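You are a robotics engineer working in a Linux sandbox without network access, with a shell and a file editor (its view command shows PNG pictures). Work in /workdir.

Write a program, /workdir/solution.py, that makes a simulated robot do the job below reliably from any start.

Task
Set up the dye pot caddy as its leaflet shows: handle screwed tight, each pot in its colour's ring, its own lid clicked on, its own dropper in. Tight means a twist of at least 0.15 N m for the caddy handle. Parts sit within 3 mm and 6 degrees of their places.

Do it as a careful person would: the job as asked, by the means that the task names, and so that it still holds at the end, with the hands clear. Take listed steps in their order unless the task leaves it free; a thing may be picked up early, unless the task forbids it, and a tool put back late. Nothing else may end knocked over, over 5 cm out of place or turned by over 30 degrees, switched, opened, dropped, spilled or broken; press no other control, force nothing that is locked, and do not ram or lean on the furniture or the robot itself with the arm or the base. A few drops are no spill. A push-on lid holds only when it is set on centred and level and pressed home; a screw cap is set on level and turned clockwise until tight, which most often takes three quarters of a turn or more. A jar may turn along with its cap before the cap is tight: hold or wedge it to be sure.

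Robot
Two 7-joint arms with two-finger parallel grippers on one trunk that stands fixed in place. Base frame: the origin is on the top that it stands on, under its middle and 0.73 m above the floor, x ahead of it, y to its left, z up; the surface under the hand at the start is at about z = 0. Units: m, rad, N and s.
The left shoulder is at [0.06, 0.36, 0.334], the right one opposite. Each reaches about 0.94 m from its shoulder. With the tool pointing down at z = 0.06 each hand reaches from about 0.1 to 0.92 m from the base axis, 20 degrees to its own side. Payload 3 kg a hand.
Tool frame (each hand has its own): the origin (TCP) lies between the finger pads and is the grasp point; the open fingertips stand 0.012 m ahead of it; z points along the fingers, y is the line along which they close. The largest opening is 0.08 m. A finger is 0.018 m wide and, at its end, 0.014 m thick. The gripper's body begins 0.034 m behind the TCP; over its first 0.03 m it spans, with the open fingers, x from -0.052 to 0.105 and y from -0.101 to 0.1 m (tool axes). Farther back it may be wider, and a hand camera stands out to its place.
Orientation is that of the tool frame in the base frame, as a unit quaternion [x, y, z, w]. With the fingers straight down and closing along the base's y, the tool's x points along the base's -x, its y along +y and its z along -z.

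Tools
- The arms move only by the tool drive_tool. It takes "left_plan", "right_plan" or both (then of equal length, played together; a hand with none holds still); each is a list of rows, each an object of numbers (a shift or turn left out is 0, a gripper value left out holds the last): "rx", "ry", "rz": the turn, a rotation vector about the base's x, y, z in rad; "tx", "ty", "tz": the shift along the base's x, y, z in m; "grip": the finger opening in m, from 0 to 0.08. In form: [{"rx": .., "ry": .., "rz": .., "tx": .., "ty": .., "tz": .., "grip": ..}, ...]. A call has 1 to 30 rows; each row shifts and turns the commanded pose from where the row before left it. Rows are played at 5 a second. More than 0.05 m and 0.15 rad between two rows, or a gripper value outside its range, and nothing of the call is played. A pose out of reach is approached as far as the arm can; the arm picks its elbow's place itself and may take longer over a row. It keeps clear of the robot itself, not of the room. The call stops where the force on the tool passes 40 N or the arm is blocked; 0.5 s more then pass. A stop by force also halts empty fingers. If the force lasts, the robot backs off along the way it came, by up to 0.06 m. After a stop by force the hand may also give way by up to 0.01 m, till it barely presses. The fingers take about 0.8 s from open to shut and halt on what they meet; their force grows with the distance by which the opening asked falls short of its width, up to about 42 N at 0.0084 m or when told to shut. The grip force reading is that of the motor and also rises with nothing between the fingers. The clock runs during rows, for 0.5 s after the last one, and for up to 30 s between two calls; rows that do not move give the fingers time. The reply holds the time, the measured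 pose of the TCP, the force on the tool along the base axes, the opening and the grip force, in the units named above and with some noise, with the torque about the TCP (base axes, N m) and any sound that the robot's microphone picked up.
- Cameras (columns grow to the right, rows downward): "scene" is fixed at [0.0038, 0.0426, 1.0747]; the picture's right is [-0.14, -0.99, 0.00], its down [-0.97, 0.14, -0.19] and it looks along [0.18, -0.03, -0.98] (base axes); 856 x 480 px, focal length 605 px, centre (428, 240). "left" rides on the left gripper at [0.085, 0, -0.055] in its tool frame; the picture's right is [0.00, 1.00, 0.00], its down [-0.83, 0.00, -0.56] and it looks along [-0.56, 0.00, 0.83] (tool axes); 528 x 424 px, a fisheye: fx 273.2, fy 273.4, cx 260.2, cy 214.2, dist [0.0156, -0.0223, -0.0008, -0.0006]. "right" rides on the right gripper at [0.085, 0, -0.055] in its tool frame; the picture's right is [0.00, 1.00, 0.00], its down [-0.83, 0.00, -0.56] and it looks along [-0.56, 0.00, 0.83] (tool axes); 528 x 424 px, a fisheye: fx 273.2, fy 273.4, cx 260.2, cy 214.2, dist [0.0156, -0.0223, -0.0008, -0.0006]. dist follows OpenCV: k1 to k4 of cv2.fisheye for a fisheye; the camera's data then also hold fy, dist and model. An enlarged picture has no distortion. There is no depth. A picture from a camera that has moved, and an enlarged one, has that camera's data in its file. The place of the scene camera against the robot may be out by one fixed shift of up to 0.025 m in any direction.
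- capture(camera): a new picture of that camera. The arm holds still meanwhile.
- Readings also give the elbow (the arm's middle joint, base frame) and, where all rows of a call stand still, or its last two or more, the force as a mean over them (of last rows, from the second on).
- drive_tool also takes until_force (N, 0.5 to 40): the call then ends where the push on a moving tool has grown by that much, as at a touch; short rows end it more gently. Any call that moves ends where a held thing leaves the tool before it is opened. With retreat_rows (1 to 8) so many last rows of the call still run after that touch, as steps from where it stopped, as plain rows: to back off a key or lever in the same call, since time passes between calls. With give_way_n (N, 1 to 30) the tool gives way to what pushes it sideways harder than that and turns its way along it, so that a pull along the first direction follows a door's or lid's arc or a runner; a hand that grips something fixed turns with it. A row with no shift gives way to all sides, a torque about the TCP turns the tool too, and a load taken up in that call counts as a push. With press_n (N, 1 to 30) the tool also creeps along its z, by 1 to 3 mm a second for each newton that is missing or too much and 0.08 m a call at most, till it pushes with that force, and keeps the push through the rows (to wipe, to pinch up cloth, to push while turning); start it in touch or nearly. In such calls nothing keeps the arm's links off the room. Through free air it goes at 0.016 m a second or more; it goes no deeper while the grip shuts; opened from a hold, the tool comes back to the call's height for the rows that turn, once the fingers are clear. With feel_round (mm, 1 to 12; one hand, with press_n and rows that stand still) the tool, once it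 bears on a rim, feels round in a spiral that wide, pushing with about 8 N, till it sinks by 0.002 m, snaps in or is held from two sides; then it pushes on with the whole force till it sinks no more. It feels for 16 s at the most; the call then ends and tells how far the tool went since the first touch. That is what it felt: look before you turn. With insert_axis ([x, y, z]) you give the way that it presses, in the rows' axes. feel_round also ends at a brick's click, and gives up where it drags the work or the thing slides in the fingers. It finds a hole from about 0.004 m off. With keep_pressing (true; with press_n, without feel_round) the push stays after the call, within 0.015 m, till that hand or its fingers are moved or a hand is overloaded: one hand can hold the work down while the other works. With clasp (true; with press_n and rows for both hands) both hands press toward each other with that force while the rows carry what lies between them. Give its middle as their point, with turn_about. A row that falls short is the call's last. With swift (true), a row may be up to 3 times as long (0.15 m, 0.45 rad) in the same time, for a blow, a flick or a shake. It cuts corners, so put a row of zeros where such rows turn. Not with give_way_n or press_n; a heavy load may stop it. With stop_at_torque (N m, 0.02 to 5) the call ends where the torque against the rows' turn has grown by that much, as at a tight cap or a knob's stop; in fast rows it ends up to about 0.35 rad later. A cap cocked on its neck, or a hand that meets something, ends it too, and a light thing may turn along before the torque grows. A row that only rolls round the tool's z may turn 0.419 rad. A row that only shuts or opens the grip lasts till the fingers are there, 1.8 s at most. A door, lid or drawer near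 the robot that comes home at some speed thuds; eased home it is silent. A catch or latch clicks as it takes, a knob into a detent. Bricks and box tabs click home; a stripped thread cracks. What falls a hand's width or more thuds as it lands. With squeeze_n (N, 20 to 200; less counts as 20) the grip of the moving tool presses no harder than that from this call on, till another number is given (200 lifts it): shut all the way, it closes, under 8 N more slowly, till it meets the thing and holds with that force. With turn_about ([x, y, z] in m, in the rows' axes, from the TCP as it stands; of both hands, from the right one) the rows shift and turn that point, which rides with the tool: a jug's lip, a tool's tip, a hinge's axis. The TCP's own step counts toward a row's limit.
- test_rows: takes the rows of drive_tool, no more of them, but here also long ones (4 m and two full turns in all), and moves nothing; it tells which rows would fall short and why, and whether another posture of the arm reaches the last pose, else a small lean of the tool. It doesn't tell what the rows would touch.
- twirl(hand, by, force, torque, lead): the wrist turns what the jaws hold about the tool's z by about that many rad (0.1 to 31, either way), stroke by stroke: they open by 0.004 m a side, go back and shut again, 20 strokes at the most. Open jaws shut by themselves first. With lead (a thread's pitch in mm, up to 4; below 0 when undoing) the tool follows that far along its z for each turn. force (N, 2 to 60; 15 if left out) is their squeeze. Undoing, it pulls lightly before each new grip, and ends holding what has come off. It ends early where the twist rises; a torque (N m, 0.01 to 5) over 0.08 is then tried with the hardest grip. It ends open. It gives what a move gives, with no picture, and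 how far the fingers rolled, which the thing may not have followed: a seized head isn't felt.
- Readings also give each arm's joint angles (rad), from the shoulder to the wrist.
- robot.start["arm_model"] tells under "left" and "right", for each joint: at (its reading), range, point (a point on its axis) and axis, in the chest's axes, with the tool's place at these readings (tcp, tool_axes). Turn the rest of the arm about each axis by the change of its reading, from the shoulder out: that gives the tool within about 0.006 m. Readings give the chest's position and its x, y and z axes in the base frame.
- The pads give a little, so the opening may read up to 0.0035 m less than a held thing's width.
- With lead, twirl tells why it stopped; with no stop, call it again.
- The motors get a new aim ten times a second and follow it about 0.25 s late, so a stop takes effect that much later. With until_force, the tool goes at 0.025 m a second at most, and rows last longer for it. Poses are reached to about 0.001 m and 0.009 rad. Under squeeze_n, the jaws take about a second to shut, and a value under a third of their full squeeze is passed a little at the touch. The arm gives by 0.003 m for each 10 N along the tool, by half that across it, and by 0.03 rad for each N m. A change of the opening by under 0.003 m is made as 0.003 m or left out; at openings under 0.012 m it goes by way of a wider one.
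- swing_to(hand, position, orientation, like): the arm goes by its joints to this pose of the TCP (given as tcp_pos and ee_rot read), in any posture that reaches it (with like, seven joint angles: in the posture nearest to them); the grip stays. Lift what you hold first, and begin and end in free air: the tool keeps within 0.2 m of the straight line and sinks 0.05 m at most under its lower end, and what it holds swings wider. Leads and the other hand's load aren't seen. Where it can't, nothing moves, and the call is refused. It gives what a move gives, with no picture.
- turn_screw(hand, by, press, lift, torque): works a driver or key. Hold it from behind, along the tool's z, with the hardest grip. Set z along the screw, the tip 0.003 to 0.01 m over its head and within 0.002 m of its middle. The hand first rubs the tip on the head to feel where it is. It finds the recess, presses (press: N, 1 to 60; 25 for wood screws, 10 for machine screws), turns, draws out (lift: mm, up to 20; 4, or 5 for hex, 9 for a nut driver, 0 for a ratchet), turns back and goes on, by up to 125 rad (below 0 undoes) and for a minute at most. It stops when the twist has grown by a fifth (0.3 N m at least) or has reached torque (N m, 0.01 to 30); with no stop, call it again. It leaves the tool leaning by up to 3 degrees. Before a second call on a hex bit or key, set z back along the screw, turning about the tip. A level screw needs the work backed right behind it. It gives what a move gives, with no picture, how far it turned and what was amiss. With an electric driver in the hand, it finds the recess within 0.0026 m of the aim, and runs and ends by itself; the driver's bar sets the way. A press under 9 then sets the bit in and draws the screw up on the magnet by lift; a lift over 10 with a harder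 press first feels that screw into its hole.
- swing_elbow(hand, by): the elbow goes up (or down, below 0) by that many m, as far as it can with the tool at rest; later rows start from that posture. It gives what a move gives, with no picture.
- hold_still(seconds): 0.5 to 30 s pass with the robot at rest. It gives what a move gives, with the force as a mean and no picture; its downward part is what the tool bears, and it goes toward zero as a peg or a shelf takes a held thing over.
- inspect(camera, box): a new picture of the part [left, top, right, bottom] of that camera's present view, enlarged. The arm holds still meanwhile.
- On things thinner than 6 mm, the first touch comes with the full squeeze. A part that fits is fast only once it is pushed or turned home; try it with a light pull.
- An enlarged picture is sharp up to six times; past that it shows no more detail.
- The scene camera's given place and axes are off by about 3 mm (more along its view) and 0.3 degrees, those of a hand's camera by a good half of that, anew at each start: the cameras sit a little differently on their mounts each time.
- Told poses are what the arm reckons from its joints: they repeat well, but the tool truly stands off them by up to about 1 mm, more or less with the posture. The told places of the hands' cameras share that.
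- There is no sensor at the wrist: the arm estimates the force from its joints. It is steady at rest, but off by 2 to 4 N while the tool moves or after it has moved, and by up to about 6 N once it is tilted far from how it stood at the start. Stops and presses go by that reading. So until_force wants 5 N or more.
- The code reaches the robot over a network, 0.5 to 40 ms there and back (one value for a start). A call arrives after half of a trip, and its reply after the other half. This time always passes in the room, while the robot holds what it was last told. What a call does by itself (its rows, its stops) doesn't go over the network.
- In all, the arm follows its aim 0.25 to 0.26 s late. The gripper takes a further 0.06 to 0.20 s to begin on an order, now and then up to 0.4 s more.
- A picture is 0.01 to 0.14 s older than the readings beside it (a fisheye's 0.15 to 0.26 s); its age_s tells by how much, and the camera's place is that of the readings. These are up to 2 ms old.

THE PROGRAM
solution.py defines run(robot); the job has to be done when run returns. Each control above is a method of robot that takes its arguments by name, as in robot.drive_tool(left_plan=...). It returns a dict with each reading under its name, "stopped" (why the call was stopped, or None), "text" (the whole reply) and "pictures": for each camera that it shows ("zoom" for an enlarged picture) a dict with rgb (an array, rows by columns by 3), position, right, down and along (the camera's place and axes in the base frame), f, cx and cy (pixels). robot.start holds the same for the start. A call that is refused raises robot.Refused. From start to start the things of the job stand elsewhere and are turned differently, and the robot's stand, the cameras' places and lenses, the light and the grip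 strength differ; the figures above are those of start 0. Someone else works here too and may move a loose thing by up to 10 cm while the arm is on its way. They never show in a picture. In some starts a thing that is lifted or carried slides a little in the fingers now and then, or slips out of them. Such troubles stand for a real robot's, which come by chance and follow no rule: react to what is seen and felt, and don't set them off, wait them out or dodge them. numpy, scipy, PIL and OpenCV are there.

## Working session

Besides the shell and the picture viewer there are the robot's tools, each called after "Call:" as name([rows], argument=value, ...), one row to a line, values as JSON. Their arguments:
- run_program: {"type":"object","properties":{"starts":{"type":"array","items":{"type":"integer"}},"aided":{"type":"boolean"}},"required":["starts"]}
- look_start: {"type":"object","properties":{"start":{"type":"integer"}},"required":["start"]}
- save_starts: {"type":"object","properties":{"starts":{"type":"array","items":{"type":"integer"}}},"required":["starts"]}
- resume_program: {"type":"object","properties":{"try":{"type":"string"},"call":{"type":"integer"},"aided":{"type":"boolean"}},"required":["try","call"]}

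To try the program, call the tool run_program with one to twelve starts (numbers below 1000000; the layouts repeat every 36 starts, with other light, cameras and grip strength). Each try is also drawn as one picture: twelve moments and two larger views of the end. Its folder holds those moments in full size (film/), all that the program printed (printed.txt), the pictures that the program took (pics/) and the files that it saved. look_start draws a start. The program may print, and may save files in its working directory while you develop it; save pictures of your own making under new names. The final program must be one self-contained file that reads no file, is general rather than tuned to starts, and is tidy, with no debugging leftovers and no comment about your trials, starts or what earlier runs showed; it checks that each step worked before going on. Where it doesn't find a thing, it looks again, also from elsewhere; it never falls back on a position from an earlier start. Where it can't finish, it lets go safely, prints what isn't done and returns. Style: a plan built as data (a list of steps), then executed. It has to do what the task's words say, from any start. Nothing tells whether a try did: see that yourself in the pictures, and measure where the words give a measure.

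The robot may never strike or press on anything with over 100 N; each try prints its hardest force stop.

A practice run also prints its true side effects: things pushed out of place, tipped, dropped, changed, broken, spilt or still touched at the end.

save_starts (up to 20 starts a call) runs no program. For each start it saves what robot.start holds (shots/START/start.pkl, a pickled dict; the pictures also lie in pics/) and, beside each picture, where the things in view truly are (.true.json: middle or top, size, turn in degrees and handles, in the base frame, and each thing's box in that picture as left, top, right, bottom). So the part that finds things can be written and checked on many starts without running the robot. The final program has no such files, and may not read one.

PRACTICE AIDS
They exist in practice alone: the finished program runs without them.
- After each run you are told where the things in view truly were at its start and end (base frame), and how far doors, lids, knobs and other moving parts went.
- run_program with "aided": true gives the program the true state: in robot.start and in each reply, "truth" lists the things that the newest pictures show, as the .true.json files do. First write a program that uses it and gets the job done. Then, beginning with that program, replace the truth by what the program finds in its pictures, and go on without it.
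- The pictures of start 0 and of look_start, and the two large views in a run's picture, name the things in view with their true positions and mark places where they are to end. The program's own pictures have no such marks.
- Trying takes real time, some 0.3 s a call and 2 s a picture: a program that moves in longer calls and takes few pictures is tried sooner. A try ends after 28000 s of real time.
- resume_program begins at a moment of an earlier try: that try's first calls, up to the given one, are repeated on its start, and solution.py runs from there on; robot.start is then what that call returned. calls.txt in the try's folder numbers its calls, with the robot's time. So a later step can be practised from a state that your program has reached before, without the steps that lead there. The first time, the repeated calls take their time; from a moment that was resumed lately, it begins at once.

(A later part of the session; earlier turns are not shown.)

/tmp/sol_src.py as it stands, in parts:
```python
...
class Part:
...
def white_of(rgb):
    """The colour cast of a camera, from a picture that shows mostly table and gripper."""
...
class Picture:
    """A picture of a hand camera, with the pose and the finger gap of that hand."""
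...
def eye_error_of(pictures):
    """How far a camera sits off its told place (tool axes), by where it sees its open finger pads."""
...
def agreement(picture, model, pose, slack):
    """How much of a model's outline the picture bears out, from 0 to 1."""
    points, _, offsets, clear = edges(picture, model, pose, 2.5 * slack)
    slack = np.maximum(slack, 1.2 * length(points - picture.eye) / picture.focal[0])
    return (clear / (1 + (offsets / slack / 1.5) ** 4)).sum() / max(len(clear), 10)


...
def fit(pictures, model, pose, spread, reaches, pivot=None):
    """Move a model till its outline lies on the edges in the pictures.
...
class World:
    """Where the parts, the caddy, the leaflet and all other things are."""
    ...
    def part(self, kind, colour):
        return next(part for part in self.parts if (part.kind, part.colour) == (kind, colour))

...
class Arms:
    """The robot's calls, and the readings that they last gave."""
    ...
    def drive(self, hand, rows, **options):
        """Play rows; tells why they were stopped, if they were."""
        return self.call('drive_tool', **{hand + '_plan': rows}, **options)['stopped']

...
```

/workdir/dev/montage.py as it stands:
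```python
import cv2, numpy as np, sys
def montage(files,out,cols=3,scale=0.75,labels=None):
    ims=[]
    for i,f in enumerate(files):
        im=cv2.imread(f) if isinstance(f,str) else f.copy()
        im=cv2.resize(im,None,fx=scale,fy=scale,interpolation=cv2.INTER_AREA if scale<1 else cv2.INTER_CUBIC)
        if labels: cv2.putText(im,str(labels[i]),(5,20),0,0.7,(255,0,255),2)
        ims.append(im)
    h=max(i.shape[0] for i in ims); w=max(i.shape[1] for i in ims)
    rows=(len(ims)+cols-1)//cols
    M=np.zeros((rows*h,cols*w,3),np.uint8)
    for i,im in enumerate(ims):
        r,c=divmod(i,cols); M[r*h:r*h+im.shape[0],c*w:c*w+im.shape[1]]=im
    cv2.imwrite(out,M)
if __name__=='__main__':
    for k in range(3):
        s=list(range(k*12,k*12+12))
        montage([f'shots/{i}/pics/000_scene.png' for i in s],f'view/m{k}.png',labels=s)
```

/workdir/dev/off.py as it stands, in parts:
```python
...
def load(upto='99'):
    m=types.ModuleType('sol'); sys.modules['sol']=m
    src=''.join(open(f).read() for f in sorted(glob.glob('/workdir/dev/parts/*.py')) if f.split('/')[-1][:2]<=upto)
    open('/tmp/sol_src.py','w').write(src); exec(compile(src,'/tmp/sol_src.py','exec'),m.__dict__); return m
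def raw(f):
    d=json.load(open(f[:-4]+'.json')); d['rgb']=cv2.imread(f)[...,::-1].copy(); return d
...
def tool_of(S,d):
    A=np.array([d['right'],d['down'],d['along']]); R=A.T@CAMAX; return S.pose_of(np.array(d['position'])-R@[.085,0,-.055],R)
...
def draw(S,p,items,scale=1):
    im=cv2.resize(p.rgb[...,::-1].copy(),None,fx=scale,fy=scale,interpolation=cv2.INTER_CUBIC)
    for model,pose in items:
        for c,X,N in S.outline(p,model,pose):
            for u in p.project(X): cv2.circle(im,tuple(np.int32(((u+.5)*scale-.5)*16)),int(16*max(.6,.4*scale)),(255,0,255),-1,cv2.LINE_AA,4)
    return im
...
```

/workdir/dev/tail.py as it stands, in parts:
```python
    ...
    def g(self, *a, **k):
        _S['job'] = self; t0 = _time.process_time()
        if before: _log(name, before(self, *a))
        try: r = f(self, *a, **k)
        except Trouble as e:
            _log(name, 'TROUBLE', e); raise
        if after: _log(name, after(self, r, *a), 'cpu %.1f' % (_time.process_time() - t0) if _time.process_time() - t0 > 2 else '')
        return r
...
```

```bash
cd /workdir; cat /tmp/a.txt; ls runs/020_start0; sed -n 1,175p runs/020_start0/log.txt | cut -c1-230
```

```text
4 r+35,l-0 l+10 r-0 l+10 l-10 r+0,l-10 l-0 l-10 ? l-0 l+0 l-0 l-10 | swings 67 short 0 way 55 t 48
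7 r+45,r+0 r+10 r+10 r-10 l-20 [red lid [ 0.21 -0.39]: the red lid cannot be taken so that it fits its place] l+20 r-10 r+10 r-0 r-10 r-10 l-10 | swings 61 short 0 way 48 t 47
11 r-25,r-0 l-10 r+10 l-20 l+10 l-10 r-10 [green lid [ 0.21 -0.44]: the green lid cannot be taken so that it fits its place] l-10 l+0 l+0 l+0 l-0 | swings 72 short 0 way 58 t 35
17 r+25,l+0 l-10 r+10 r-10 r+10 r-10 r-10 l-10 r+10 r-10 r-0 r-0 r-0 | swings 69 short 0 way 61 t 35
calls.txt
film
film.png
log.txt
pics
printed.txt
solution.py
world030.pkl
world222.pkl
world260.pkl
world298.pkl
world336.pkl
   1    0.0     drive l [0.     0.     0.1307 0.     0.     0.    ]  -> p [0.5724 0.2994 0.38  ] F [-1. -2. -0.] gap 0.08   
   2    0.0     drive l [-0.0728  0.      0.      0.      0.      0.    ]  -> p [0.4999 0.2991 0.3794] F [0. 0. 1.] gap 0.08   
   3    0.0     drive r [0.     0.     0.1094 0.     0.     0.    ]  -> p [ 0.4905 -0.2057  0.38  ] F [-1.  4.  0.] gap 0.08   
   4    9.1     swing r dq 0.03  -> p [ 0.2077 -0.8692  0.4967] F [-0.  3.  1.] gap 0.08   
   5   11.2     swing l dq 0.03  -> p [0.401  0.5389 0.3203] F [ 0. -1.  0.] gap 0.08   
   7   12.2     capture l  
   8   14.6     swing l dq 0.04  -> p [0.4804 0.34   0.3304] F [ 0. -1.  0.] gap 0.08   
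  10   15.6     capture l  
  11   17.3     swing l dq 0.06  -> p [0.4402 0.0397 0.3498] F [ 0. -1.  1.] gap 0.08   
  13   18.3     capture l  
  14   19.6     swing l dq 0.04  -> p [0.2999 0.1002 0.3301] F [ 1. -2.  0.] gap 0.08   
  16   20.6     capture l  
  17   22.6     swing l dq 0.01  -> p [0.4897 0.522  0.5001] F [ 1. -1. -1.] gap 0.08   
  18   24.1     swing l dq 0.03  -> p [0.2064 0.8699 0.4972] F [ 1. -2.  0.] gap 0.08   
  19   26.3     swing r dq 0.01  -> p [ 0.4003 -0.5398  0.3203] F [-0. -1.  0.] gap 0.08   
  21   27.3     capture r  
  22   29.1     swing r dq 0.05  -> p [ 0.4799 -0.3396  0.3297] F [-1.  0. -1.] gap 0.08   
  24   30.1     capture r  
  25   31.8     swing r dq 0.06  -> p [ 0.4395 -0.04    0.3502] F [-0.  2. -1.] gap 0.08   
  27   32.8     capture r  
  28   34.0     swing r dq 0.05  -> p [ 0.3    -0.1001  0.3297] F [-1.  3.  0.] gap 0.08   
  30   35.0     capture r  
  30   35.0 survey handle:[ 0.388 -0.394]L red pot:[ 0.242 -0.342] yellow pot:[0.174 0.13 ] green pot:[ 0.157 -0.165] blue pot:[0.329 0.07 ] red lid:[0.133 0.241] yellow lid:[0.204 0.041] green lid:[0.237 0.374] blue lid:[0.111 0.
  30   35.0 fit_part ========== handle
  30   35.0 take handle 51 options
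  31   50.6     swing r dq 0.02  -> p [ 0.4903 -0.5203  0.5007] F [4. 2. 1.] gap 0.08   
  32   52.8     swing r dq 0.04  -> p [ 0.2083 -0.8688  0.4969] F [1. 2. 1.] gap 0.08   
  33   54.1     drive l [0 0 0 0 0 0]  -> p [0.2082 0.87   0.4963] F [-0. -2. -0.] gap 0.038   
  34   55.8     swing l dq 0.01  -> p [0.3712 0.7372 0.517 ] F [ 0. -0.  0.] gap 0.038   
  35   58.7     swing l dq 0.02  -> p [0.4257 0.0319 0.5996] F [ 0. -2.  0.] gap 0.038   
  36   61.4     swing l dq 0.04  -> p [ 0.3938 -0.3812  0.0983] F [-1. -0.  1.] gap 0.038   
  37   61.4     test_rows l  
  37   61.4 take_stance left yaw 64 tilt 35 roll 0 cost 1.60 q [0.88 1.04 0.31 1.23 0.44 0.61 1.78] 
  38   61.4     inspect l {'box': [138, 126, 380, 369]} 
  38   61.4 look_at handle moved 2.6 mm ERR(mm) [-0.9 -1.2 -1.2] tilt 92 yaw 63.0 
  39   63.7     drive l [-0.0018 -0.0015 -0.0359  0.0019  0.002  -0.0131]  -> p [ 0.3919 -0.3841  0.0628] F [1. 0. 0.] gap 0.038   
  40   65.0     drive l [ 0.0001  0.0014 -0.0004 -0.0026  0.0028  0.0053]  -> p [ 0.392  -0.3822  0.0617] F [ 0. -0.  0.] gap 0.038   
  41   68.2     drive l [-0.     -0.0005 -0.0433 -0.0029 -0.0062 -0.0044] {'until_force': 9} -> p [ 0.3916 -0.3824  0.0185] F [-0. -0.  1.] gap 0.038   
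  42   69.2     drive l [0 0 0 0 0 0] {'squeeze_n': 200} -> p [ 0.3917 -0.3824  0.0184] F [-1. -0.  1.] gap 0.0208   
  43   71.0     drive l [ 0.0003 -0.0003  0.08    0.0056  0.0004  0.0037]  -> p [ 0.3921 -0.3826  0.0993] F [ 0. -1. -1.] gap 0.0208   
  44   71.0     inspect l {'box': [70, 44, 450, 424]} 
  44   71.0 look_in_hand [66.8113  0.2887 44.1056] axis [-0.8355 -0.0036 -0.5495]
  44   71.0 look_in_hand [66.9481 -0.2535 42.3455] axis [-0.8403 -0.002  -0.5421] ERR(mm) [-0.  -1.7 -0.6] tilt 92 yaw 83.0 
  44   71.0 take True 
  44   71.0 put_down [0.54 0.24 0.  ]
  45   72.6     swing r dq 0.04  -> p [ 0.2077 -0.8693  0.4969] F [ 0.  3. -1.] gap 0.08   
  46   76.3     swing l dq 0.01  -> p [0.4532 0.2067 0.3582] F [ 1. -0.  0.] gap 0.0208   
  47   80.3     swing l dq 0.01  -> p [0.5401 0.2393 0.1955] F [ 0. -1. -1.] gap 0.0208   
  48   80.3     test_rows l  
  48   80.3 take_stance left yaw -105 tilt -57 roll -0 cost 0.46 q [-0.26  0.27  0.21  2.22  0.94  1.26 -2.46] 
  50   81.3     capture l  
  51   81.3     inspect l {'box': [69, 44, 449, 424]} 
  51   81.3 look_in_hand [66.9481 -0.2535 42.3455] axis [-0.8403 -0.002  -0.5421]
  51   81.3 look_in_hand [67.1343  0.2808 42.2408] axis [-0.8421 -0.0033 -0.5393] ERR(mm) [ 0.2 -0.3 -0.7] tilt 1 yaw 74.0 
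  52   83.3     drive l [-0.0002  0.0003 -0.1043 -0.0014  0.0043  0.    ]  -> p [0.5398 0.2394 0.0906] F [ 1. -1. -0.] gap 0.0208   
  53   84.7     drive l [ 0.     -0.      0.0007 -0.0027 -0.0047 -0.0082]  -> p [0.54   0.2394 0.0914] F [ 1. -1. -0.] gap 0.0208   
  54   86.3     drive l [-0.0002 -0.     -0.0171 -0.0014  0.0043  0.    ] {'until_force': 7} -> p [0.54   0.2393 0.0786] F [ 0. -1.  1.] gap 0.0208 STOP: stopped in row 6 (left hand): the force on the tool changed by as much as wa
  55   87.4     drive l [0 0 0 0 0 0]  -> p [0.54   0.2393 0.0785] F [ 0. -1.  1.] gap 0.0378   
  56   89.1     drive l [0.0176 0.0649 0.0434 0.     0.     0.    ]  -> p [0.5578 0.304  0.1219] F [ 0. -1.  0.] gap 0.0378   
  56   89.1 take handle 282 options
  57   90.6     swing r dq 0.04  -> p [ 0.208  -0.8691  0.4969] F [-0.  2.  1.] gap 0.08   
  58   91.7     drive l [0 0 0 0 0 0]  -> p [0.5578 0.304  0.1218] F [ 0. -1.  0.] gap 0.0598   
  59   94.0     swing l dq 0.08  -> p [0.54   0.2401 0.1989] F [-0. -1. -0.] gap 0.0598   
  60   94.0     test_rows l  
  60   94.0 take_stance left yaw -98 tilt 0 roll 0 cost 0.09 q [ 0.22  0.04  0.02  2.4  -0.    0.7  -1.46] 
  62   95.0     capture l  
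  63   95.0     inspect l {'box': [185, 102, 335, 251]} 
  63   95.0 look_at handle moved 0.9 mm ERR(mm) [1.9 0.1 0. ] tilt 0 yaw 74.0 
  64   96.6     drive l [ 0.0009 -0.0001 -0.0357 -0.0015 -0.0013  0.0007]  -> p [0.5407 0.2399 0.1636] F [ 0. -1.  1.] gap 0.0598   
  65   99.9     drive l [ 0.0002  0.0002 -0.0446 -0.0015 -0.0013  0.0007] {'until_force': 9} -> p [0.5412 0.2398 0.1187] F [-0. -1.  0.] gap 0.0598   
  66  101.2     drive l [0 0 0 0 0 0] {'squeeze_n': 200} -> p [0.5412 0.2398 0.1186] F [ 0. -1.  0.] gap 0.0345   
  67  102.9     drive l [-0.0003  0.0003  0.0804  0.0019  0.007   0.0007]  -> p [0.5406 0.2401 0.1995] F [-1. -1.  0.] gap 0.0345   
  68  102.9     inspect l {'box': [134, 130, 388, 384]} 
  68  102.9 look_in_hand [  0.2435  -0.67   118.684 ] axis [ 0.0004  0.0056 -1.    ]
  68  102.9 look_in_hand [  0.0986  -1.0606 118.6722] axis [ 0.      0.0105 -0.9999] ERR(mm) [ 1.3 -0.8 -0.2] tilt 1 yaw 74.0 
  68  102.9 take True 
  69  103.8     swing r dq 0.04  -> p [ 0.2078 -0.8693  0.4969] F [-0.  1.  0.] gap 0.08   
  70  105.0     swing l dq 0.01  -> p [0.5016 0.2564 0.2791] F [ 1. -0. -1.] gap 0.0345   
  71  106.7     swing l dq 0.05  -> p [ 0.3045 -0.1867  0.2064] F [-1. -1. -0.] gap 0.0345   
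  72  106.7     test_rows l  
  72  106.7 take_stance left yaw -143 tilt 0 roll 1 cost 0.07 q [ 0.88  0.31  0.28  2.02 -0.12  0.82 -1.27] 
  74  107.7     capture l  
  75  107.7     inspect l {'box': [117, 0, 396, 278]} 
  75  107.7 look_at_place [ 0.3428 -0.1597  0.0278] caddy [ 0.3428 -0.1597 -0.0002] 171.7 ERR(mm) [ 1.8 -0.7 -0.2] tilt 0 yaw 172.0 
  76  109.3     drive l [0.0379 0.0267 0.     0.0042 0.     0.    ]  -> p [ 0.343  -0.1596  0.2067] F [-1. -3. -1.] gap 0.0345   
  77  110.8     drive l [-0.0004 -0.     -0.0422 -0.0053  0.0032  0.0019]  -> p [ 0.342  -0.1595  0.1641] F [ 0. -1.  0.] gap 0.0345   
  78  112.1     drive l [ 0.0006 -0.0001  0.0004  0.0036  0.0019  0.0019]  -> p [ 0.3431 -0.1597  0.1649] F [ 0. -1. -0.] gap 0.0345   
  79  113.4     drive l [-0.0005  0.0001 -0.0004  0.0004 -0.0076  0.0019]  -> p [ 0.3426 -0.1599  0.1646] F [ 0. -1. -1.] gap 0.0345   
  80  115.2     drive l [ 0.      0.0003 -0.0231 -0.0071  0.0025  0.0018] {'until_force': 7} -> p [ 0.3421 -0.1597  0.1465] F [-2.  0. -2.] gap 0.0345 STOP: stopped in row 6 (left hand): the force on the tool changed by as much as
  80  115.2 seat True height -0.0 mm, off [-0.1286 -0.2004] 
  81  116.5     drive l [0 0 0 0 0 0]  -> p [ 0.3424 -0.1599  0.1468] F [ 0. -1. -0.] gap 0.0605   
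  82  118.2     drive l [-0.0003  0.0002  0.0797  0.      0.      0.    ]  -> p [ 0.342  -0.1598  0.2265] F [ 1. -1. -0.] gap 0.0605   
  82  118.2 fit_part done cpu 5.7
  82  118.2 tighten ==========
  83  119.4     swing r dq 0.04  -> p [ 0.2073 -0.8695  0.4969] F [1. 2. 2.] gap 0.08   
  84  120.4     swing l dq 0.05  -> p [ 0.3431 -0.16    0.2265] F [-0. -2.  1.] gap 0.0605   
  85  120.4     test_rows l  
  85  120.4 take_stance left yaw -128 tilt 0 roll 0 cost 0.06 q [ 0.83  0.26  0.26  2.03 -0.09  0.87 -1.09] 
  86  120.4     inspect l {'box': [133, 4, 376, 247]} 
  87  122.0     drive l [ 0.0005  0.0006 -0.0423 -0.0009  0.0018  0.0006]  -> p [ 0.3431 -0.1587  0.1849] F [-0. -1. -0.] gap 0.0605   
  88  123.3     drive l [ 0.0005 -0.0007 -0.0007 -0.0009  0.0018  0.0006]  -> p [ 0.3438 -0.16    0.1839] F [-0. -1. -0.] gap 0.0605   
  89  126.2     drive l [-0.0002  0.0006 -0.0397 -0.0009  0.0018  0.0006] {'until_force': 9} -> p [ 0.3438 -0.159   0.1437] F [-0. -1.  1.] gap 0.0605   
  90  127.3     drive l [0 0 0 0 0 0]  -> p [ 0.3437 -0.159   0.1437] F [-0. -1.  1.] gap 0.0505   
  91  129.4     drive l [0.  0.  0.  0.  0.  2.7]  -> p [ 0.3438 -0.1586  0.1439] F [ 1. -1.  0.] gap 0.0505   
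  92  130.7     drive l [-0.0002 -0.0008  0.0003 -0.0009  0.0039 -0.    ]  -> p [ 0.3439 -0.1597  0.1448] F [ 1. -1.  0.] gap 0.0505   
  93  132.0     drive l [-0.0003  0.0003 -0.0006 -0.0009  0.0039  0.0039]  -> p [ 0.3437 -0.1597  0.1437] F [ 0. -1.  0.] gap 0.0505   
  94  133.3     drive l [-0.0001  0.0003  0.0005 -0.0009  0.0039  0.0039]  -> p [ 0.3438 -0.1597  0.1437] F [ 0. -1.  0.] gap 0.0505   
  95  134.6     drive l [0 0 0 0 0 0] {'squeeze_n': 200} -> p [ 0.3428 -0.1591  0.1447] F [-3.  1.  2.] gap 0.0345   
  96  136.3     drive l [0 0 0 0 0 0] {'press_n': 12, 'insert_axis': [0, 0, -1]} -> p [ 0.3428 -0.1592  0.1447] F [-5.  5. 11.] gap 0.0345   
  97  140.8     drive l [ 0.   0.   0.   0.   0.  -4.5] {'press_n': 12, 'stop_at_torque': 0.3} -> p [ 0.3418 -0.1593  0.1437] F [-5.  4. 12.] gap 0.0345   tq [0.3, 0.18, 0.12]
  98  141.9     drive l [0.     0.     0.0031 0.     0.     0.    ]  -> p [ 0.3418 -0.1592  0.1437] F [-3.  1.  4.] gap 0.0345   
  99  143.5     drive l [0 0 0 0 0 0]  -> p [ 0.3418 -0.1591  0.1437] F [ 0. -2. -0.] gap 0.0495   
 100  146.4     drive l [0.  0.  0.  0.  0.  4.3]  -> p [ 0.3437 -0.1591  0.1426] F [ 0. -1. -0.] gap 0.0495   
 101  147.7     drive l [-0.0001 -0.0003  0.0016  0.0009 -0.0059 -0.    ]  -> p [ 0.3439 -0.1592  0.1435] F [ 0. -1. -0.] gap 0.0495   
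 102  149.0     drive l [-0.0003 -0.0002  0.0007  0.0009 -0.0059  0.004 ]  -> p [ 0.3431 -0.1594  0.1447] F [-0. -1. -0.] gap 0.0495   
 103  150.3     drive l [ 0.0005 -0.     -0.0005  0.0014  0.0042  0.004 ]  -> p [ 0.3431 -0.1594  0.1446] F [-0. -1. -0.] gap 0.0495   
 104  151.6     drive l [0 0 0 0 0 0] {'squeeze_n': 200} -> p [ 0.343  -0.1592  0.1436] F [ 0. -1.  0.] gap 0.0344   
 105  153.3     drive l [0 0 0 0 0 0] {'press_n': 12, 'insert_axis': [0, 0, -1]} -> p [ 0.3431 -0.1594  0.1436] F [-3.  4. 13.] gap 0.0344   
 106  158.2     drive l [ 0.   0.   0.   0.   0.  -4.5] {'press_n': 12, 'stop_at_torque': 0.3} -> p [ 0.3418 -0.1588  0.1424] F [-5.  9. 13.] gap 0.0344   tq [-0.13, 0.14, -0.03]
 107  159.3     drive l [0.     0.     0.0032 0.     0.     0.    ]  -> p [ 0.3418 -0.1591  0.1424] F [-3.  4.  4.] gap 0.0344   
 108  161.2     drive l [0 0 0 0 0 0]  -> p [ 0.3417 -0.159   0.1424] F [-0. -0. -1.] gap 0.0504   
 109  164.3     drive l [0.  0.  0.  0.  0.  4.5]  -> p [ 0.3435 -0.16    0.1413] F [-0. -1. -2.] gap 0.0504   
 110  165.6     drive l [ 0.0001  0.0006  0.0029 -0.0023  0.0017  0.    ]  -> p [ 0.344 -0.159  0.144] F [-1. -1. -2.] gap 0.0504   
 111  166.9     drive l [-0.0004 -0.0004  0.0002 -0.0043  0.0014  0.004 ]  -> p [ 0.3427 -0.1595  0.1438] F [-0. -1. -2.] gap 0.0504   
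 112  168.2     drive l [0.0009 0.0001 0.0004 0.0059 0.0009 0.004 ]  -> p [ 0.3438 -0.1598  0.1448] F [-1. -1. -2.] gap 0.0504   
 113  169.5     drive l [0 0 0 0 0 0] {'squeeze_n': 200} -> p [ 0.3437 -0.1596  0.1449] F [-1.  0. -2.] gap 0.0347   
 114  171.2     drive l [0 0 0 0 0 0] {'press_n': 12, 'insert_axis': [0, 0, -1]} -> p [ 0.3438 -0.1597  0.1448] F [-4.  5. 13.] gap 0.0347   
 115  177.8     drive l [ 0.   0.   0.   0.   0.  -4.5] {'press_n': 12, 'stop_at_torque': 0.3} -> p [ 0.3427 -0.1588  0.1437] F [-6.  5. 11.] gap 0.0347   tq [0.13, 0.02, 0.2]
 116  178.9     drive l [0.     0.     0.0028 0.     0.     0.    ]  -> p [ 0.3427 -0.1588  0.1437] F [-4.  1.  4.] gap 0.0347   
 117  180.4     drive l [0 0 0 0 0 0]  -> p [ 0.3426 -0.1588  0.1436] F [-0. -2.  0.] gap 0.0497   
 118  183.5     drive l [0.  0.  0.  0.  0.  4.4]  -> p [ 0.3435 -0.1591  0.1422] F [-0. -1. -1.] gap 0.0497   
 119  184.8     drive l [ 0.0001 -0.0003  0.002  -0.004  -0.0004  0.    ]  -> p [ 0.3437 -0.1592  0.1442] F [ 0. -1. -0.] gap 0.0497   
 120  186.1     drive l [0 0 0 0 0 0] {'squeeze_n': 200} -> p [ 0.3446 -0.1592  0.1442] F [ 0. -1.  0.] gap 0.0347   
 121  187.8     drive l [0 0 0 0 0 0] {'press_n': 12, 'insert_axis': [0, 0, -1]} -> p [ 0.3446 -0.1593  0.1442] F [-0.  3. 12.] gap 0.0347   
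 122  192.3     drive l [ 0.   0.   0.   0.   0.  -4.5] {'press_n': 12, 'stop_at_torque': 0.3} -> p [ 0.3435 -0.1582  0.143 ] F [-5.  7. 12.] gap 0.0347   tq [0.13, -0.12, 0.17]
 123  193.4     drive l [0.     0.     0.0029 0.     0.     0.    ]  -> p [ 0.3436 -0.1583  0.143 ] F [-4.  5.  5.] gap 0.0347   
 124  195.4     drive l [0 0 0 0 0 0]  -> p [ 0.3435 -0.1582  0.143 ] F [ 0. -1.  0.] gap 0.0497   
 125  198.5     drive l [0.  0.  0.  0.  0.  4.5]  -> p [ 0.3444 -0.1597  0.1417] F [ 1. -1. -0.] gap 0.0497   
 126  199.8     drive l [-0.0008  0.0003  0.0025  0.0024 -0.0038  0.    ]  -> p [ 0.3433 -0.1596  0.1437] F [ 1. -1. -1.] gap 0.0497   
 127  201.1     drive l [0.0003 0.0002 0.0005 0.0038 0.0024 0.002 ]  -> p [ 0.3434 -0.1597  0.1445] F [ 0. -1. -1.] gap 0.0497   
 128  202.4     drive l [0 0 0 0 0 0] {'squeeze_n': 200} -> p [ 0.3435 -0.1595  0.1445] F [ 0. -1. -0.] gap 0.0345   
 129  204.1     drive l [0 0 0 0 0 0] {'press_n': 12, 'insert_axis': [0, 0, -1]} -> p [ 0.3435 -0.1597  0.1444] F [-3.  4. 12.] gap 0.0345   
 130  205.6     drive l [ 0.   0.   0.   0.   0.  -4.5] {'press_n': 12, 'stop_at_torque': 0.3} -> p [ 0.3431 -0.1595  0.1442] F [-0.  0.  0.] gap 0.0347 STOP: stopped in row 5 (left hand): the torque grew by the amount asked; the 
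 131  206.7     drive l [0 0 0 0 0 0]  -> p [ 0.3431 -0.1595  0.1441] F [-0. -1. -0.] gap 0.0496   
 132  208.0     drive l [ 0.0005  0.0001  0.0001 -0.0007  0.0044  0.    ]  -> p [ 0.3441 -0.1595  0.1441] F [-1. -1. -0.] gap 0.0496   
 133  209.1     drive l [0 0 0 0 0 0] {'squeeze_n': 200} -> p [ 0.3439 -0.1596  0.1443] F [-1. -4. -0.] gap 0.0347   
 134  210.8     drive l [0 0 0 0 0 0] {'press_n': 12, 'insert_axis': [0, 0, -1]} -> p [ 0.344  -0.1598  0.1442] F [-4.  1. 12.] gap 0.0347   
 135  212.0     drive l [ 0.  0.  0.  0.  0. -1.] {'press_n': 12, 'stop_at_torque': 0.3} -> p [ 0.344  -0.1595  0.1442] F [-1. -1.  0.] gap 0.0347 STOP: stopped in row 2 (left hand): the torque grew by the amount asked; the comman
 136  213.3     drive l [0 0 0 0 0 0]  -> p [ 0.344  -0.1596  0.1441] F [-1. -2. -0.] gap 0.0496   
 137  215.0     drive l [0.   0.   0.08 0.   0.   0.  ]  -> p [ 0.3441 -0.1597  0.2243] F [ 0. -1. -1.] gap 0.0496   
 137  215.0 tighten done 
 137  215.0 fit_part ========== red pot
 137  215.0 take red pot 219 options
 138  218.1     swing r dq 0.04  -> p [ 0.2073 -0.8696  0.4969] F [1. 4. 1.] gap 0.08   
 139  219.2     drive l [0 0 0 0 0 0]  -> p [ 0.3441 -0.1597  0.2243] F [ 0. -1. -1.] gap 0.0736   
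 140  222.1     swing l dq 0.02  -> p [ 0.2537 -0.3354  0.1241] F [ 1. -1.  0.] gap 0.0736   
 141  222.1     test_rows l  
 141  222.1 take_stance left yaw -150 tilt -10 roll 0 cost 1.30 q [ 0.75  0.9   0.67  1.49 -0.43  0.9  -1.14] 
 143  223.1     capture l  
 144  223.1     inspect l {'box': [191, 120, 331, 260]} 
 144  223.1 look_at red pot moved 1.0 mm ERR(mm) [-0.1 -1.3 -0.7] tilt 0 yaw 66.0 
 145  224.7     drive l [-0.0054 -0.0042 -0.0357 -0.0003  0.0044 -0.0006]  -> p [ 0.2487 -0.3402  0.0878] F [ 0. -0.  2.] gap 0.0736   
 146  226.0     drive l [-0.0002  0.0007  0.0008 -0.0021 -0.0043 -0.0001]  -> p [ 0.2489 -0.3389  0.0888] F [ 0. -1.  1.] gap 0.0736   
 147  229.3     drive l [-0.007  -0.0044 -0.0435 -0.0021 -0.0043 -0.0001] {'until_force': 9} -> p [ 0.2416 -0.3434  0.0458] F [-0. -0.  1.] gap 0.0736   
 148  231.2     drive l [0 0 0 0 0 0] {'squeeze_n': 25} -> p [ 0.2417 -0.3434  0.0458] F [-0. -0.  1.] gap 0.0505   
 149  232.9     drive l [0.0122 0.0071 0.0782 0.0086 0.0026 0.0007]  -> p [ 0.2535 -0.3367  0.1239] F [ 0. -1. -1.] gap 0.0505   
 150  232.9     inspect l {'box': [160, 179, 363, 382]} 
 150  232.9 look_in_hand [ 8.4612 -0.319  45.768 ] axis [-0.1751  0.0069 -0.9845]
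 150  232.9 look_in_hand [ 8.823  -0.1558 44.7624] axis [-0.1736  0.0063 -0.9848] ERR(mm) [ 0.3 -0.2  0.3] tilt 1 yaw 66.0 
 150  232.9 take True 
 151  233.8     swing r dq 0.04  -> p [ 0.2073 -0.8696  0.4969] F [1. 4. 2.] gap 0.08   
 152  234.7     swing l dq 0.00  -> p [ 0.2539 -0.3367  0.1837] F [ 1. -1. -0.] gap 0.0505   
 153  237.2     swing l dq 0.03  -> p [ 0.3893 -0.2211  0.1954] F [-0. -2.  0.] gap 0.0505   
 154  237.2     test_rows l  
 154  237.2 take_stance left yaw -203 tilt -10 roll 0 cost 0.58 q [ 0.85  0.59  0.22  1.57 -0.02  1.13 -2.5 ] 
```

View /workdir/runs/020_start0/film.png

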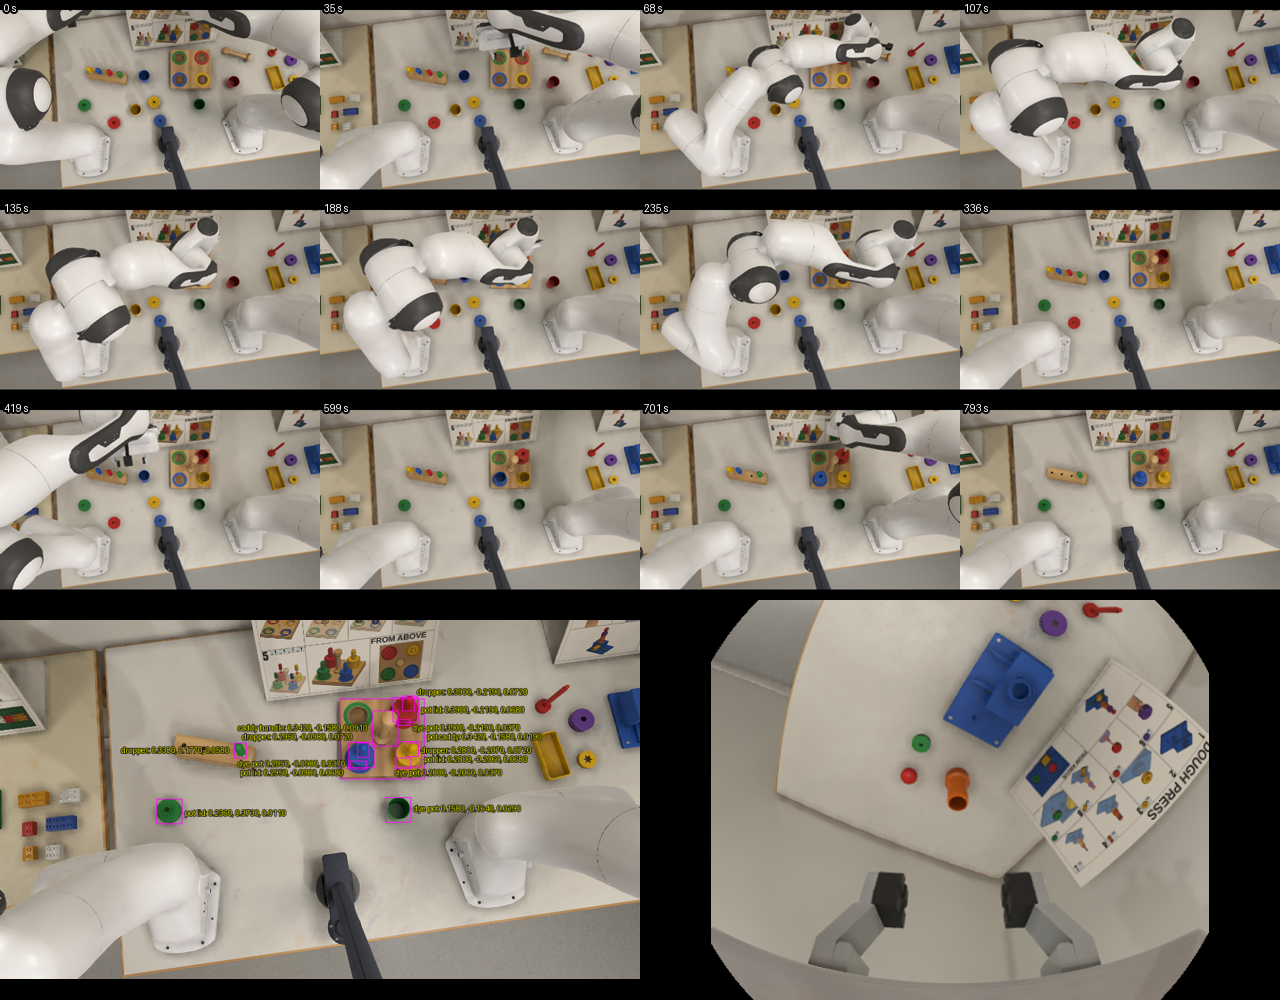

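```bash
cd /workdir && cat > dev/lg.sh <<'EOF'
#!/bin/bash
# short view of a try's log
grep -vE '^ *[0-9]+ +[0-9.]+     (swing|capture|test_rows|inspect)|take True|options$|fit_part done' "$1/log.txt" | grep -vP '^ *\d+ +[\d.]+     drive(?!.*(STOP|HEARD|press_n))' | grep -vP 'look_in_hand.*\]$' | sed -E 's/STOP: stopped in row ([0-9]+) \([a-z ]+\): the /STOP\1 /; s/ +/ /g; s/insert_axis.: \[0, 0, -1\]//' | cut -c1-${2:-170}
EOF
chmod +x dev/lg.sh; dev/lg.sh runs/020_start0 | awk '$1>=154 && ($1<200 || $1>336)' | grep -v take_stance; grep -n -B2 "look_at TROUBLE" runs/020_start0/log.txt | head -4; ls runs/020_start0/pics | grep png | awk -F_ '$1>175 && $1<195'
```

```text
 157 238.2 look_in_hand [10.2675 -0.3046 45.4964] axis [-0.179 0.007 -0.9838] ERR(mm) [ 1.1 0.1 -0.4] tilt 0 yaw 13.0 
 157 238.2 look_at_place [ 0.3911 -0.221 0.0085] caddy [ 0.3443 -0.1589 0.0005] 172.0 ERR(mm) [ 2.3 -0.9 0.5] tilt 0 yaw 173.0 
 159 242.5 drive l [-0.0004 0. -0.0292 0.0019 0.0032 0. ] {'until_force': 7} -> p [ 0.389 -0.2201 0.0541] F [ 0. -1. 1.] gap 0.0505 STOP9 force on the tool changed by as 
 159 242.5 seat True height -1.0 mm, off [-0.1473 -0.0191] 
 161 245.3 fit_part ========== yellow pot
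 168 258.7 look_at yellow pot moved 1.6 mm ERR(mm) [ 1.6 -0.5 0.5] tilt 0 yaw -117.0 
 173 267.2 look_in_hand [-16.0348 -0.1852 42.4475] axis [ 0.3414 0.0041 -0.9399] ERR(mm) [ 0.2 -0. 0.2] tilt 0 yaw -117.0 
 179 271.9 look_in_hand [-15.3571 -0.1709 42.9184] axis [ 0.3394 0.004 -0.9406] ERR(mm) [ 0.9 -0.9 0.1] tilt 0 yaw 115.0 
 179 271.9 look_at_place [ 0.2815 -0.2072 0.0085] caddy [ 0.3436 -0.1603 0.0005] 172.0 ERR(mm) [ 1.6 -2.3 0.5] tilt 0 yaw 173.0 
 184 280.1 drive l [-0.0002 -0.0001 -0.028 0.0016 0.0009 0.0055] {'until_force': 7} -> p [ 0.2818 -0.2067 0.0539] F [ 0. -0. 1.] gap 0.0495 STOP9 force on the tool change
 184 280.1 seat True height -0.2 mm, off [0.4091 0.4802] 
 186 283.1 fit_part ========== green pot
 192 289.4 look_at TROUBLE the green pot is not where it was
 192 289.4 take TROUBLE the green pot is not where it was
 192 289.4 fit_part TROUBLE the green pot is not where it was
 192 289.4 recover !!!!!!
 344 517.2 look_at TROUBLE the green pot is not where it was
 344 517.2 take TROUBLE the green pot is not where it was
 344 517.2 fit_part TROUBLE the green pot is not where it was
 344 517.2 fit_part ========== blue pot
 349 526.0 look_at blue pot moved 0.6 mm ERR(mm) [ 1.6 0.8 -0.1] tilt 0 yaw -75.0 
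 354 534.3 look_in_hand [-8.347 0.0067 45.4111] axis [ 0.1725 -0.0001 -0.985 ] ERR(mm) [0.5 0.5 0.3] tilt 0 yaw -75.0 
 360 539.1 look_in_hand [-8.347 0.0067 45.4111] axis [ 0.1725 -0.0001 -0.985 ] ERR(mm) [ 0.5 -0.3 -0.5] tilt 0 yaw 166.0 
 360 539.1 look_at_place [ 0.2954 -0.0981 0.0072] caddy [ 0.3432 -0.1595 -0.0008] 172.9 ERR(mm) [ 1.2 -1.5 -0.8] tilt 0 yaw 173.0 
 365 547.2 drive l [-0.0003 0. -0.029 0.0041 0.003 -0.0002] {'until_force': 7} -> p [ 0.2961 -0.0979 0.0542] F [-1. -3. 2.] gap 0.0504 STOP8 force on the tool changed by 
 365 547.2 seat True height 0.9 mm, off [0.4058 0.1076] 
 367 550.2 fit_part ========== red lid
 381 567.5 look_at red lid moved 1.1 mm ERR(mm) [ 0.8 1.8 -0.7] tilt 0 yaw -135.0 
 387 577.6 look_in_hand [ 6.0375 -0.1025 28.7418] axis [-0.2844 -0.0008 -0.9587] ERR(mm) [-2.7 4.2 -1.7] tilt 0 yaw -136.0 
 393 582.8 look_in_hand [ 6.4615 -0.1551 28.2223] axis [-0.2809 -0.0005 -0.9597] ERR(mm) [-2.6 1.9 -1.7] tilt 4 yaw -106.0 
 393 582.8 look_at_place [ 0.3902 -0.2188 0.0563] caddy [ 0.3431 -0.1575 -0.0007] 172.9 ERR(mm) [ 1.1 0.5 -0.7] tilt 0 yaw 173.0 
 395 586.3 drive r [ 0.0002 -0.0002 -0.0223 -0.002 -0.0013 -0. ] {'until_force': 7} -> p [ 0.3922 -0.2195 0.0924] F [1. 3. 0.] gap 0.0167 STOP5 force on the tool changed 
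 396 588.0 drive r [0 0 0 0 0 0] {'press_n': 18, '} -> p [ 0.3927 -0.2196 0.0844] F [-5. 1. 19.] gap 0.0167 HEARD snap 
 396 588.0 seat True height -0.8 mm, off [1.1538 0.1239] 
 399 591.9 fit_part ========== yellow lid
 408 611.0 look_at yellow lid moved 1.5 mm ERR(mm) [ 0.6 -1.1 -0.3] tilt 0 yaw -83.0 
 413 619.5 look_in_hand [ 3.4482 0.0834 25.89 ] axis [-0.1705 -0.0034 -0.9854] ERR(mm) [ 0.7 -0.2 -0.1] tilt 0 yaw -83.0 
 420 629.3 look_in_hand [ 2.5283 0.1938 26.4534] axis [-0.1706 -0.0036 -0.9853] ERR(mm) [ 1.6 -0.2 -0.3] tilt 0 yaw 135.0 
 420 629.3 look_at_place [ 0.2833 -0.2052 0.0564] caddy [ 0.3432 -0.1575 -0.0006] 172.9 ERR(mm) [ 1.2 0.5 -0.6] tilt 0 yaw 173.0 
 422 632.8 drive l [ 0.0003 0.0001 -0.0219 0.0057 0.0029 -0.0011] {'until_force': 7} -> p [ 0.2805 -0.2059 0.0911] F [-1. -1. -0.] gap 0.017 STOP5 force on the tool chang
 423 634.5 drive l [0 0 0 0 0 0] {'press_n': 18, '} -> p [ 0.2812 -0.2071 0.083 ] F [-2. 1. 18.] gap 0.017 HEARD snap 
 423 634.5 seat True height 0.2 mm, off [ 0.1278 -1.8276] 
 427 640.8 fit_part ========== blue lid
 436 653.5 look_at blue lid moved 1.3 mm ERR(mm) [ 0.6 0.9 -0.3] tilt 0 yaw 32.0 
 441 662.3 look_in_hand [ 8.6992 -0.4001 25.6528] axis [-0.3402 0.0023 -0.9404] ERR(mm) [-0.2 0.4 0. ] tilt 0 yaw 30.0 
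 447 666.7 look_in_hand [ 8.3618 -0.6548 25.5938] axis [-0.34 0.0031 -0.9404] ERR(mm) [-0.2 0.7 -0.1] tilt 0 yaw 60.0 
 447 666.7 look_at_place [ 0.2949 -0.0974 0.0564] caddy [ 0.342 -0.1582 -0.0006] 172.9 ERR(mm) [ 0. -0.2 -0.6] tilt 0 yaw 173.0 
 451 673.1 drive r [ 0.0002 0.0001 -0.0218 -0.0013 -0.0051 0. ] {'until_force': 7} -> p [ 0.2953 -0.0965 0.0852] F [-2. 2. 2.] gap 0.0172 STOP6 force on the tool changed 
 452 674.8 drive r [0 0 0 0 0 0] {'press_n': 18, '} -> p [ 0.2957 -0.0956 0.0836] F [-2. 0. 17.] gap 0.0172 HEARD snap 
 452 674.8 seat True height 0.3 mm, off [0.0896 1.1872] 
 455 679.1 fit_part ========== red dropper
 461 687.1 look_at red dropper moved 3.3 mm ERR(mm) [ 1.2 -0.7 -0. ] tilt 2 yaw -108.0 
 466 695.8 look_in_hand [18.1931 1.4644 82.9514] axis [-0.2134 -0.0233 -0.9767] ERR(mm) [ 1. -0.7 -1.1] tilt 2 yaw -108.0 
 473 702.2 look_in_hand [18.2248 0.7931 83.1894] axis [-0.2129 -0.0216 -0.9768] ERR(mm) [ 1. 0.4 -1.6] tilt 3 yaw -33.0 
 473 702.2 look_at_place [ 0.3906 -0.2175 0.0176] caddy [ 0.3435 -0.1568 -0.0004] 172.9 ERR(mm) [ 1.5 1.2 -0.4] tilt 0 yaw 173.0 
 477 710.7 drive r [ 0.0004 -0.0005 -0.074 0.0008 0.0019 -0. ] {'until_force': 7} -> p [ 0.3909 -0.2189 0.1038] F [ 1. -0. 1.] gap 0.0204 STOP20 force on the tool changed
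 477 710.7 seat True height 1.0 mm, off [ 0.8998 -0.4977] 
 479 713.5 fit_part ========== yellow dropper
 487 726.3 look_at yellow dropper moved 1.5 mm ERR(mm) [-0.2 -0.4 -0.3] tilt 2 yaw -108.0 
 493 736.3 look_in_hand [-12.8781 0.4641 82.8391] axis [ 0.1607 -0.0072 -0.987 ] ERR(mm) [ 0.2 -1.2 0.4] tilt 2 yaw -108.0 
 500 744.7 look_in_hand [-12.2021 0.7228 83.4276] axis [ 0.1593 -0.0079 -0.9872] ERR(mm) [ 2.7 -0.9 0.4] tilt 3 yaw 5.0 
 500 744.7 look_at_place [ 0.2822 -0.2069 0.0178] caddy [ 0.3438 -0.1595 -0.0002] 172.9 ERR(mm) [ 1.8 -1.5 -0.2] tilt 0 yaw 173.0 
 504 753.0 drive l [-0.0002 0.0004 -0.0739 -0.0005 -0.002 0. ] {'until_force': 7} -> p [ 0.2817 -0.2074 0.1044] F [-1. 0. 1.] gap 0.0204 STOP19 force on the tool changed 
 504 753.0 seat True height 2.3 mm, off [ 0.5275 -0.6751] 
 506 755.9 fit_part ========== blue dropper
 513 763.4 look_at blue dropper moved 4.6 mm ERR(mm) [ 2. -0.7 -0.2] tilt 2 yaw -108.0 
 518 772.1 look_in_hand [15.1017 0.7128 82.5215] axis [-0.1598 -0.0088 -0.9871] ERR(mm) [3.5 0.5 0.2] tilt 3 yaw -108.0 
 524 777.6 look_in_hand [14.6783 0.8454 82.6992] axis [-0.1579 -0.0091 -0.9874] ERR(mm) [1.2 2.7 1.1] tilt 2 yaw -32.0 
 524 777.6 look_at_place [ 0.2965 -0.0983 0.0179] caddy [ 0.344 -0.159 -0.0001] 172.9 ERR(mm) [ 2. -1. -0.1] tilt 0 yaw 173.0 
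 526 783.3 drive l [-0.0001 0.0004 -0.0741 0. -0.0002 -0. ] {'until_force': 7} -> p [ 0.297 -0.0995 0.1044] F [-1. 0. -1.] gap 0.0204 STOP19 force on the tool changed by 
 526 783.3 seat True height 2.5 mm, off [0.4009 0.1283] 
 531 792.5 END
229- 191  289.4     capture l  
230- 192  289.4     inspect l {'box': [190, 103, 330, 243]} 
231: 192  289.4 look_at TROUBLE the green pot is not where it was
--
179_zoom.png
186_left.png
187_zoom.png
```

```bash
cd /workdir && head -12 runs/020_start0/calls.txt | cut -c1-150; grep -n test_rows runs/020_start0/calls.txt | head -2; cat > /tmp/v1.py <<'EOF'
import sys,pickle; sys.path.insert(0,'dev')
from off import *
S=load('50'); R='runs/020_start0'
def first(R,hand): return sorted(f for f in glob.glob(R+f'/pics/*_{hand}.png') if '000_' not in f)[0]
def pic(R,n,hand,gap):
    f=glob.glob(R+'/pics/%03d_*.png'%n)[0]; d=raw(f); d0=raw(first(R,hand)); w=S.white_of(d0['rgb']); e=S.eye_error_of([S.Picture(d0,w,tool_of(S,d0),.08)])
    near=sorted(glob.glob(R+f'/pics/*_{hand}.png'),key=lambda g:abs(int(g.split('/')[-1][:3])-n))[0]
    p=S.Picture(d,w,tool_of(S,raw(near)),gap,e); p.rgb=d['rgb']; return p
if __name__=='__main__':
    p=pic(R,187,'left',.074); W=pickle.load(open(R+'/world030.pkl','rb')); part=S.Part('pot','green',W['parts'][3][0])
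    pose=S.fit([p],part.model,part.pose,[.006,.006,.0003,0,0,0],S.CLOSE_REACHES); print(S.agreement(p,part.model,pose,.0007),pose[:3,3],p.size)
    print(p.rgb[::40,::40].reshape(-1,3)[np.argsort(p.rgb[::40,::40].sum(-1).ravel())[:12]])
    montage([draw(S,p,[(part.model,pose)]),np.uint8(np.dstack([p.maps['green']*255]*3))],'view/t.png',cols=2,scale=1)
EOF
python /tmp/v1.py
```

```text
1 2.1 s drive_tool
2 3.8 s drive_tool
3 5.7 s drive_tool
4 9.1 s swing_to
5 11.2 s swing_to
6 12.2 s hold_still
7 12.2 s capture
8 14.6 s swing_to
9 15.6 s hold_still
10 15.6 s capture
11 17.3 s swing_to
12 18.3 s hold_still
37:37 61.4 s test_rows
48:48 80.3 s test_rows
0.0 [ 0.15689656 -0.1652751  -0.00039346] [528 528]
[[ 43  31  14]
 [ 41  38  36]
 [ 47  44  40]
 [ 48  44  41]
 [ 76  52  26]
 [ 76  51  27]
 [ 71  52  31]
 [ 78  56  31]
 [126  31  24]
 [125  34  28]
 [128  35  26]
 [126  36  29]]
```

View /workdir/view/t.png

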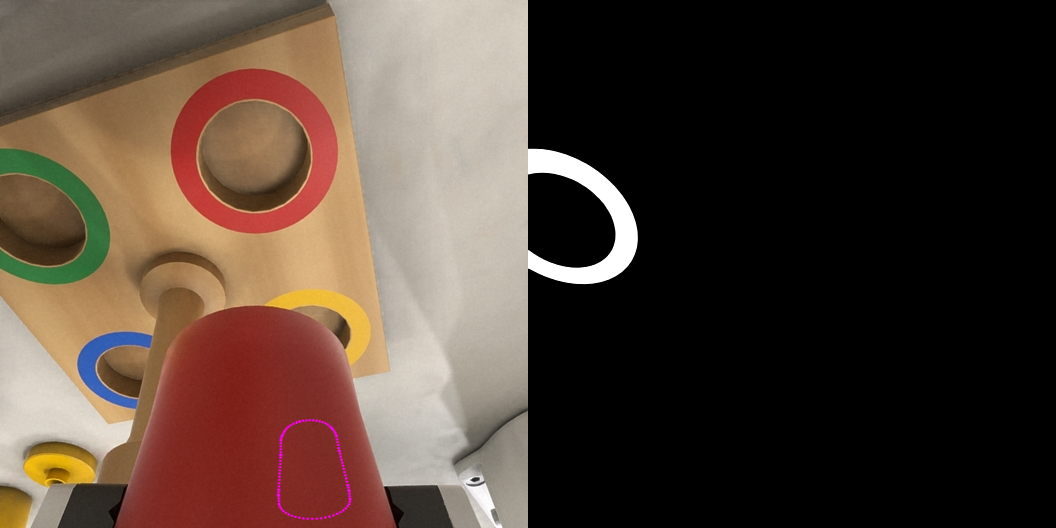

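```bash
cd /workdir && cat >> dev/tail.py <<'EOF'
_P = []; _picture = Arms.picture
def _pic(self, hand, of=None):
    p = _picture(self, hand, of); job = _S['job']; W = job.world
    _P.append(dict(n=_S['n'], hand=hand, tool=p.tool, gap=p.gap, white=self.cameras[hand][1], eye=self.cameras[hand][2], by=_tb.extract_stack()[-2].name,
                   parts=[(q.pose, q.home) for q in W.parts], caddy=W.caddy, leaflet=W.leaflet, block=W.block, others=list(W.others),
                   held=W.parts.index(job.held) if job.held else None, in_hand=job.in_hand, truth=_S['truth']))
    _pk.dump(_P, open('pics.pkl', 'wb'))
    return p
Arms.picture = _pic
EOF
cat >> dev/off.py <<'EOF'
import pickle
class Try:
    """pictures of a try by the call number of log.txt, with the world as it was known then"""
    def __init__(s,S,R):
        s.S=S; s.R=R=glob.glob(f'/workdir/runs/{R}*')[0]; meta=pickle.load(open(R+'/pics.pkl','rb'))
        files=[f for f in sorted(glob.glob(R+'/pics/*.png'),key=lambda f:int(f.split('/')[-1].split('_')[0])) if '/000_' not in f]
        s.meta={m['n']:dict(m,file=f) for m,f in zip(meta,files)}
    def pic(s,n):
        m=s.meta[n]; d=raw(m['file']); p=s.S.Picture(d,m['white'],m['tool'],m['gap'],m['eye']); p.rgb=d['rgb']; return p
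    def world(s,n):
        m=s.meta[n]; W=s.S.World()
        for p,(pose,home) in zip(W.parts,m['parts']): p.pose,p.home=pose,home
        W.caddy,W.leaflet,W.block,W.others=m['caddy'],m['leaflet'],m['block'],m['others']; return W
EOF
ls runs/020_start0/pics | grep png | tr '\n' ' ' | cut -c1-900; k=$(grep -E "    (inspect|capture)" runs/020_start0/log.txt | awk '$1<=192' | wc -l); f=$(ls runs/020_start0/pics | grep png | grep -v 000_ | sed -n ${k}p); echo $f; sed -i "s/pic(R,187/pic(R,$((10#${f:0:3}))/" /tmp/v1.py; python /tmp/v1.py
```

```text
000_left.png 000_right.png 000_scene.png 009_left.png 012_left.png 016_left.png 019_left.png 025_right.png 029_right.png 032_right.png 036_right.png 047_zoom.png 054_zoom.png 062_left.png 063_zoom.png 076_left.png 077_zoom.png 083_zoom.png 090_left.png 091_zoom.png 104_zoom.png 172_left.png 173_zoom.png 179_zoom.png 186_left.png 187_zoom.png 198_left.png 199_zoom.png 205_zoom.png 210_left.png 211_zoom.png 224_left.png 225_zoom.png 233_left.png 236_left.png 239_left.png 242_left.png 248_right.png 251_right.png 254_right.png 257_right.png 266_zoom.png 273_left.png 277_left.png 280_left.png 283_left.png 288_right.png 291_right.png 295_right.png 298_right.png 307_zoom.png 314_left.png 317_left.png 320_left.png 324_left.png 329_right.png 332_right.png 335_right.png 338_right.png 347_zoom.png 354_left.png 357_left.png 361_left.png 364_left.png 369_right.png 372_right.png 375_right.png 378_righ
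225_zoom.png
0.44348737484747497 [ 0.15826298 -0.16463678 -0.00034428] [528 528]
[[ 2  7  2]
 [ 0 17  2]
 [ 2 16  4]
 [ 1 20  2]
 [ 1 21  4]
 [ 1 23  3]
 [ 1 24  2]
 [ 3 23  3]
 [ 0 27  4]
 [ 6 18  7]
 [ 1 27  3]
 [ 1 28  4]]
```

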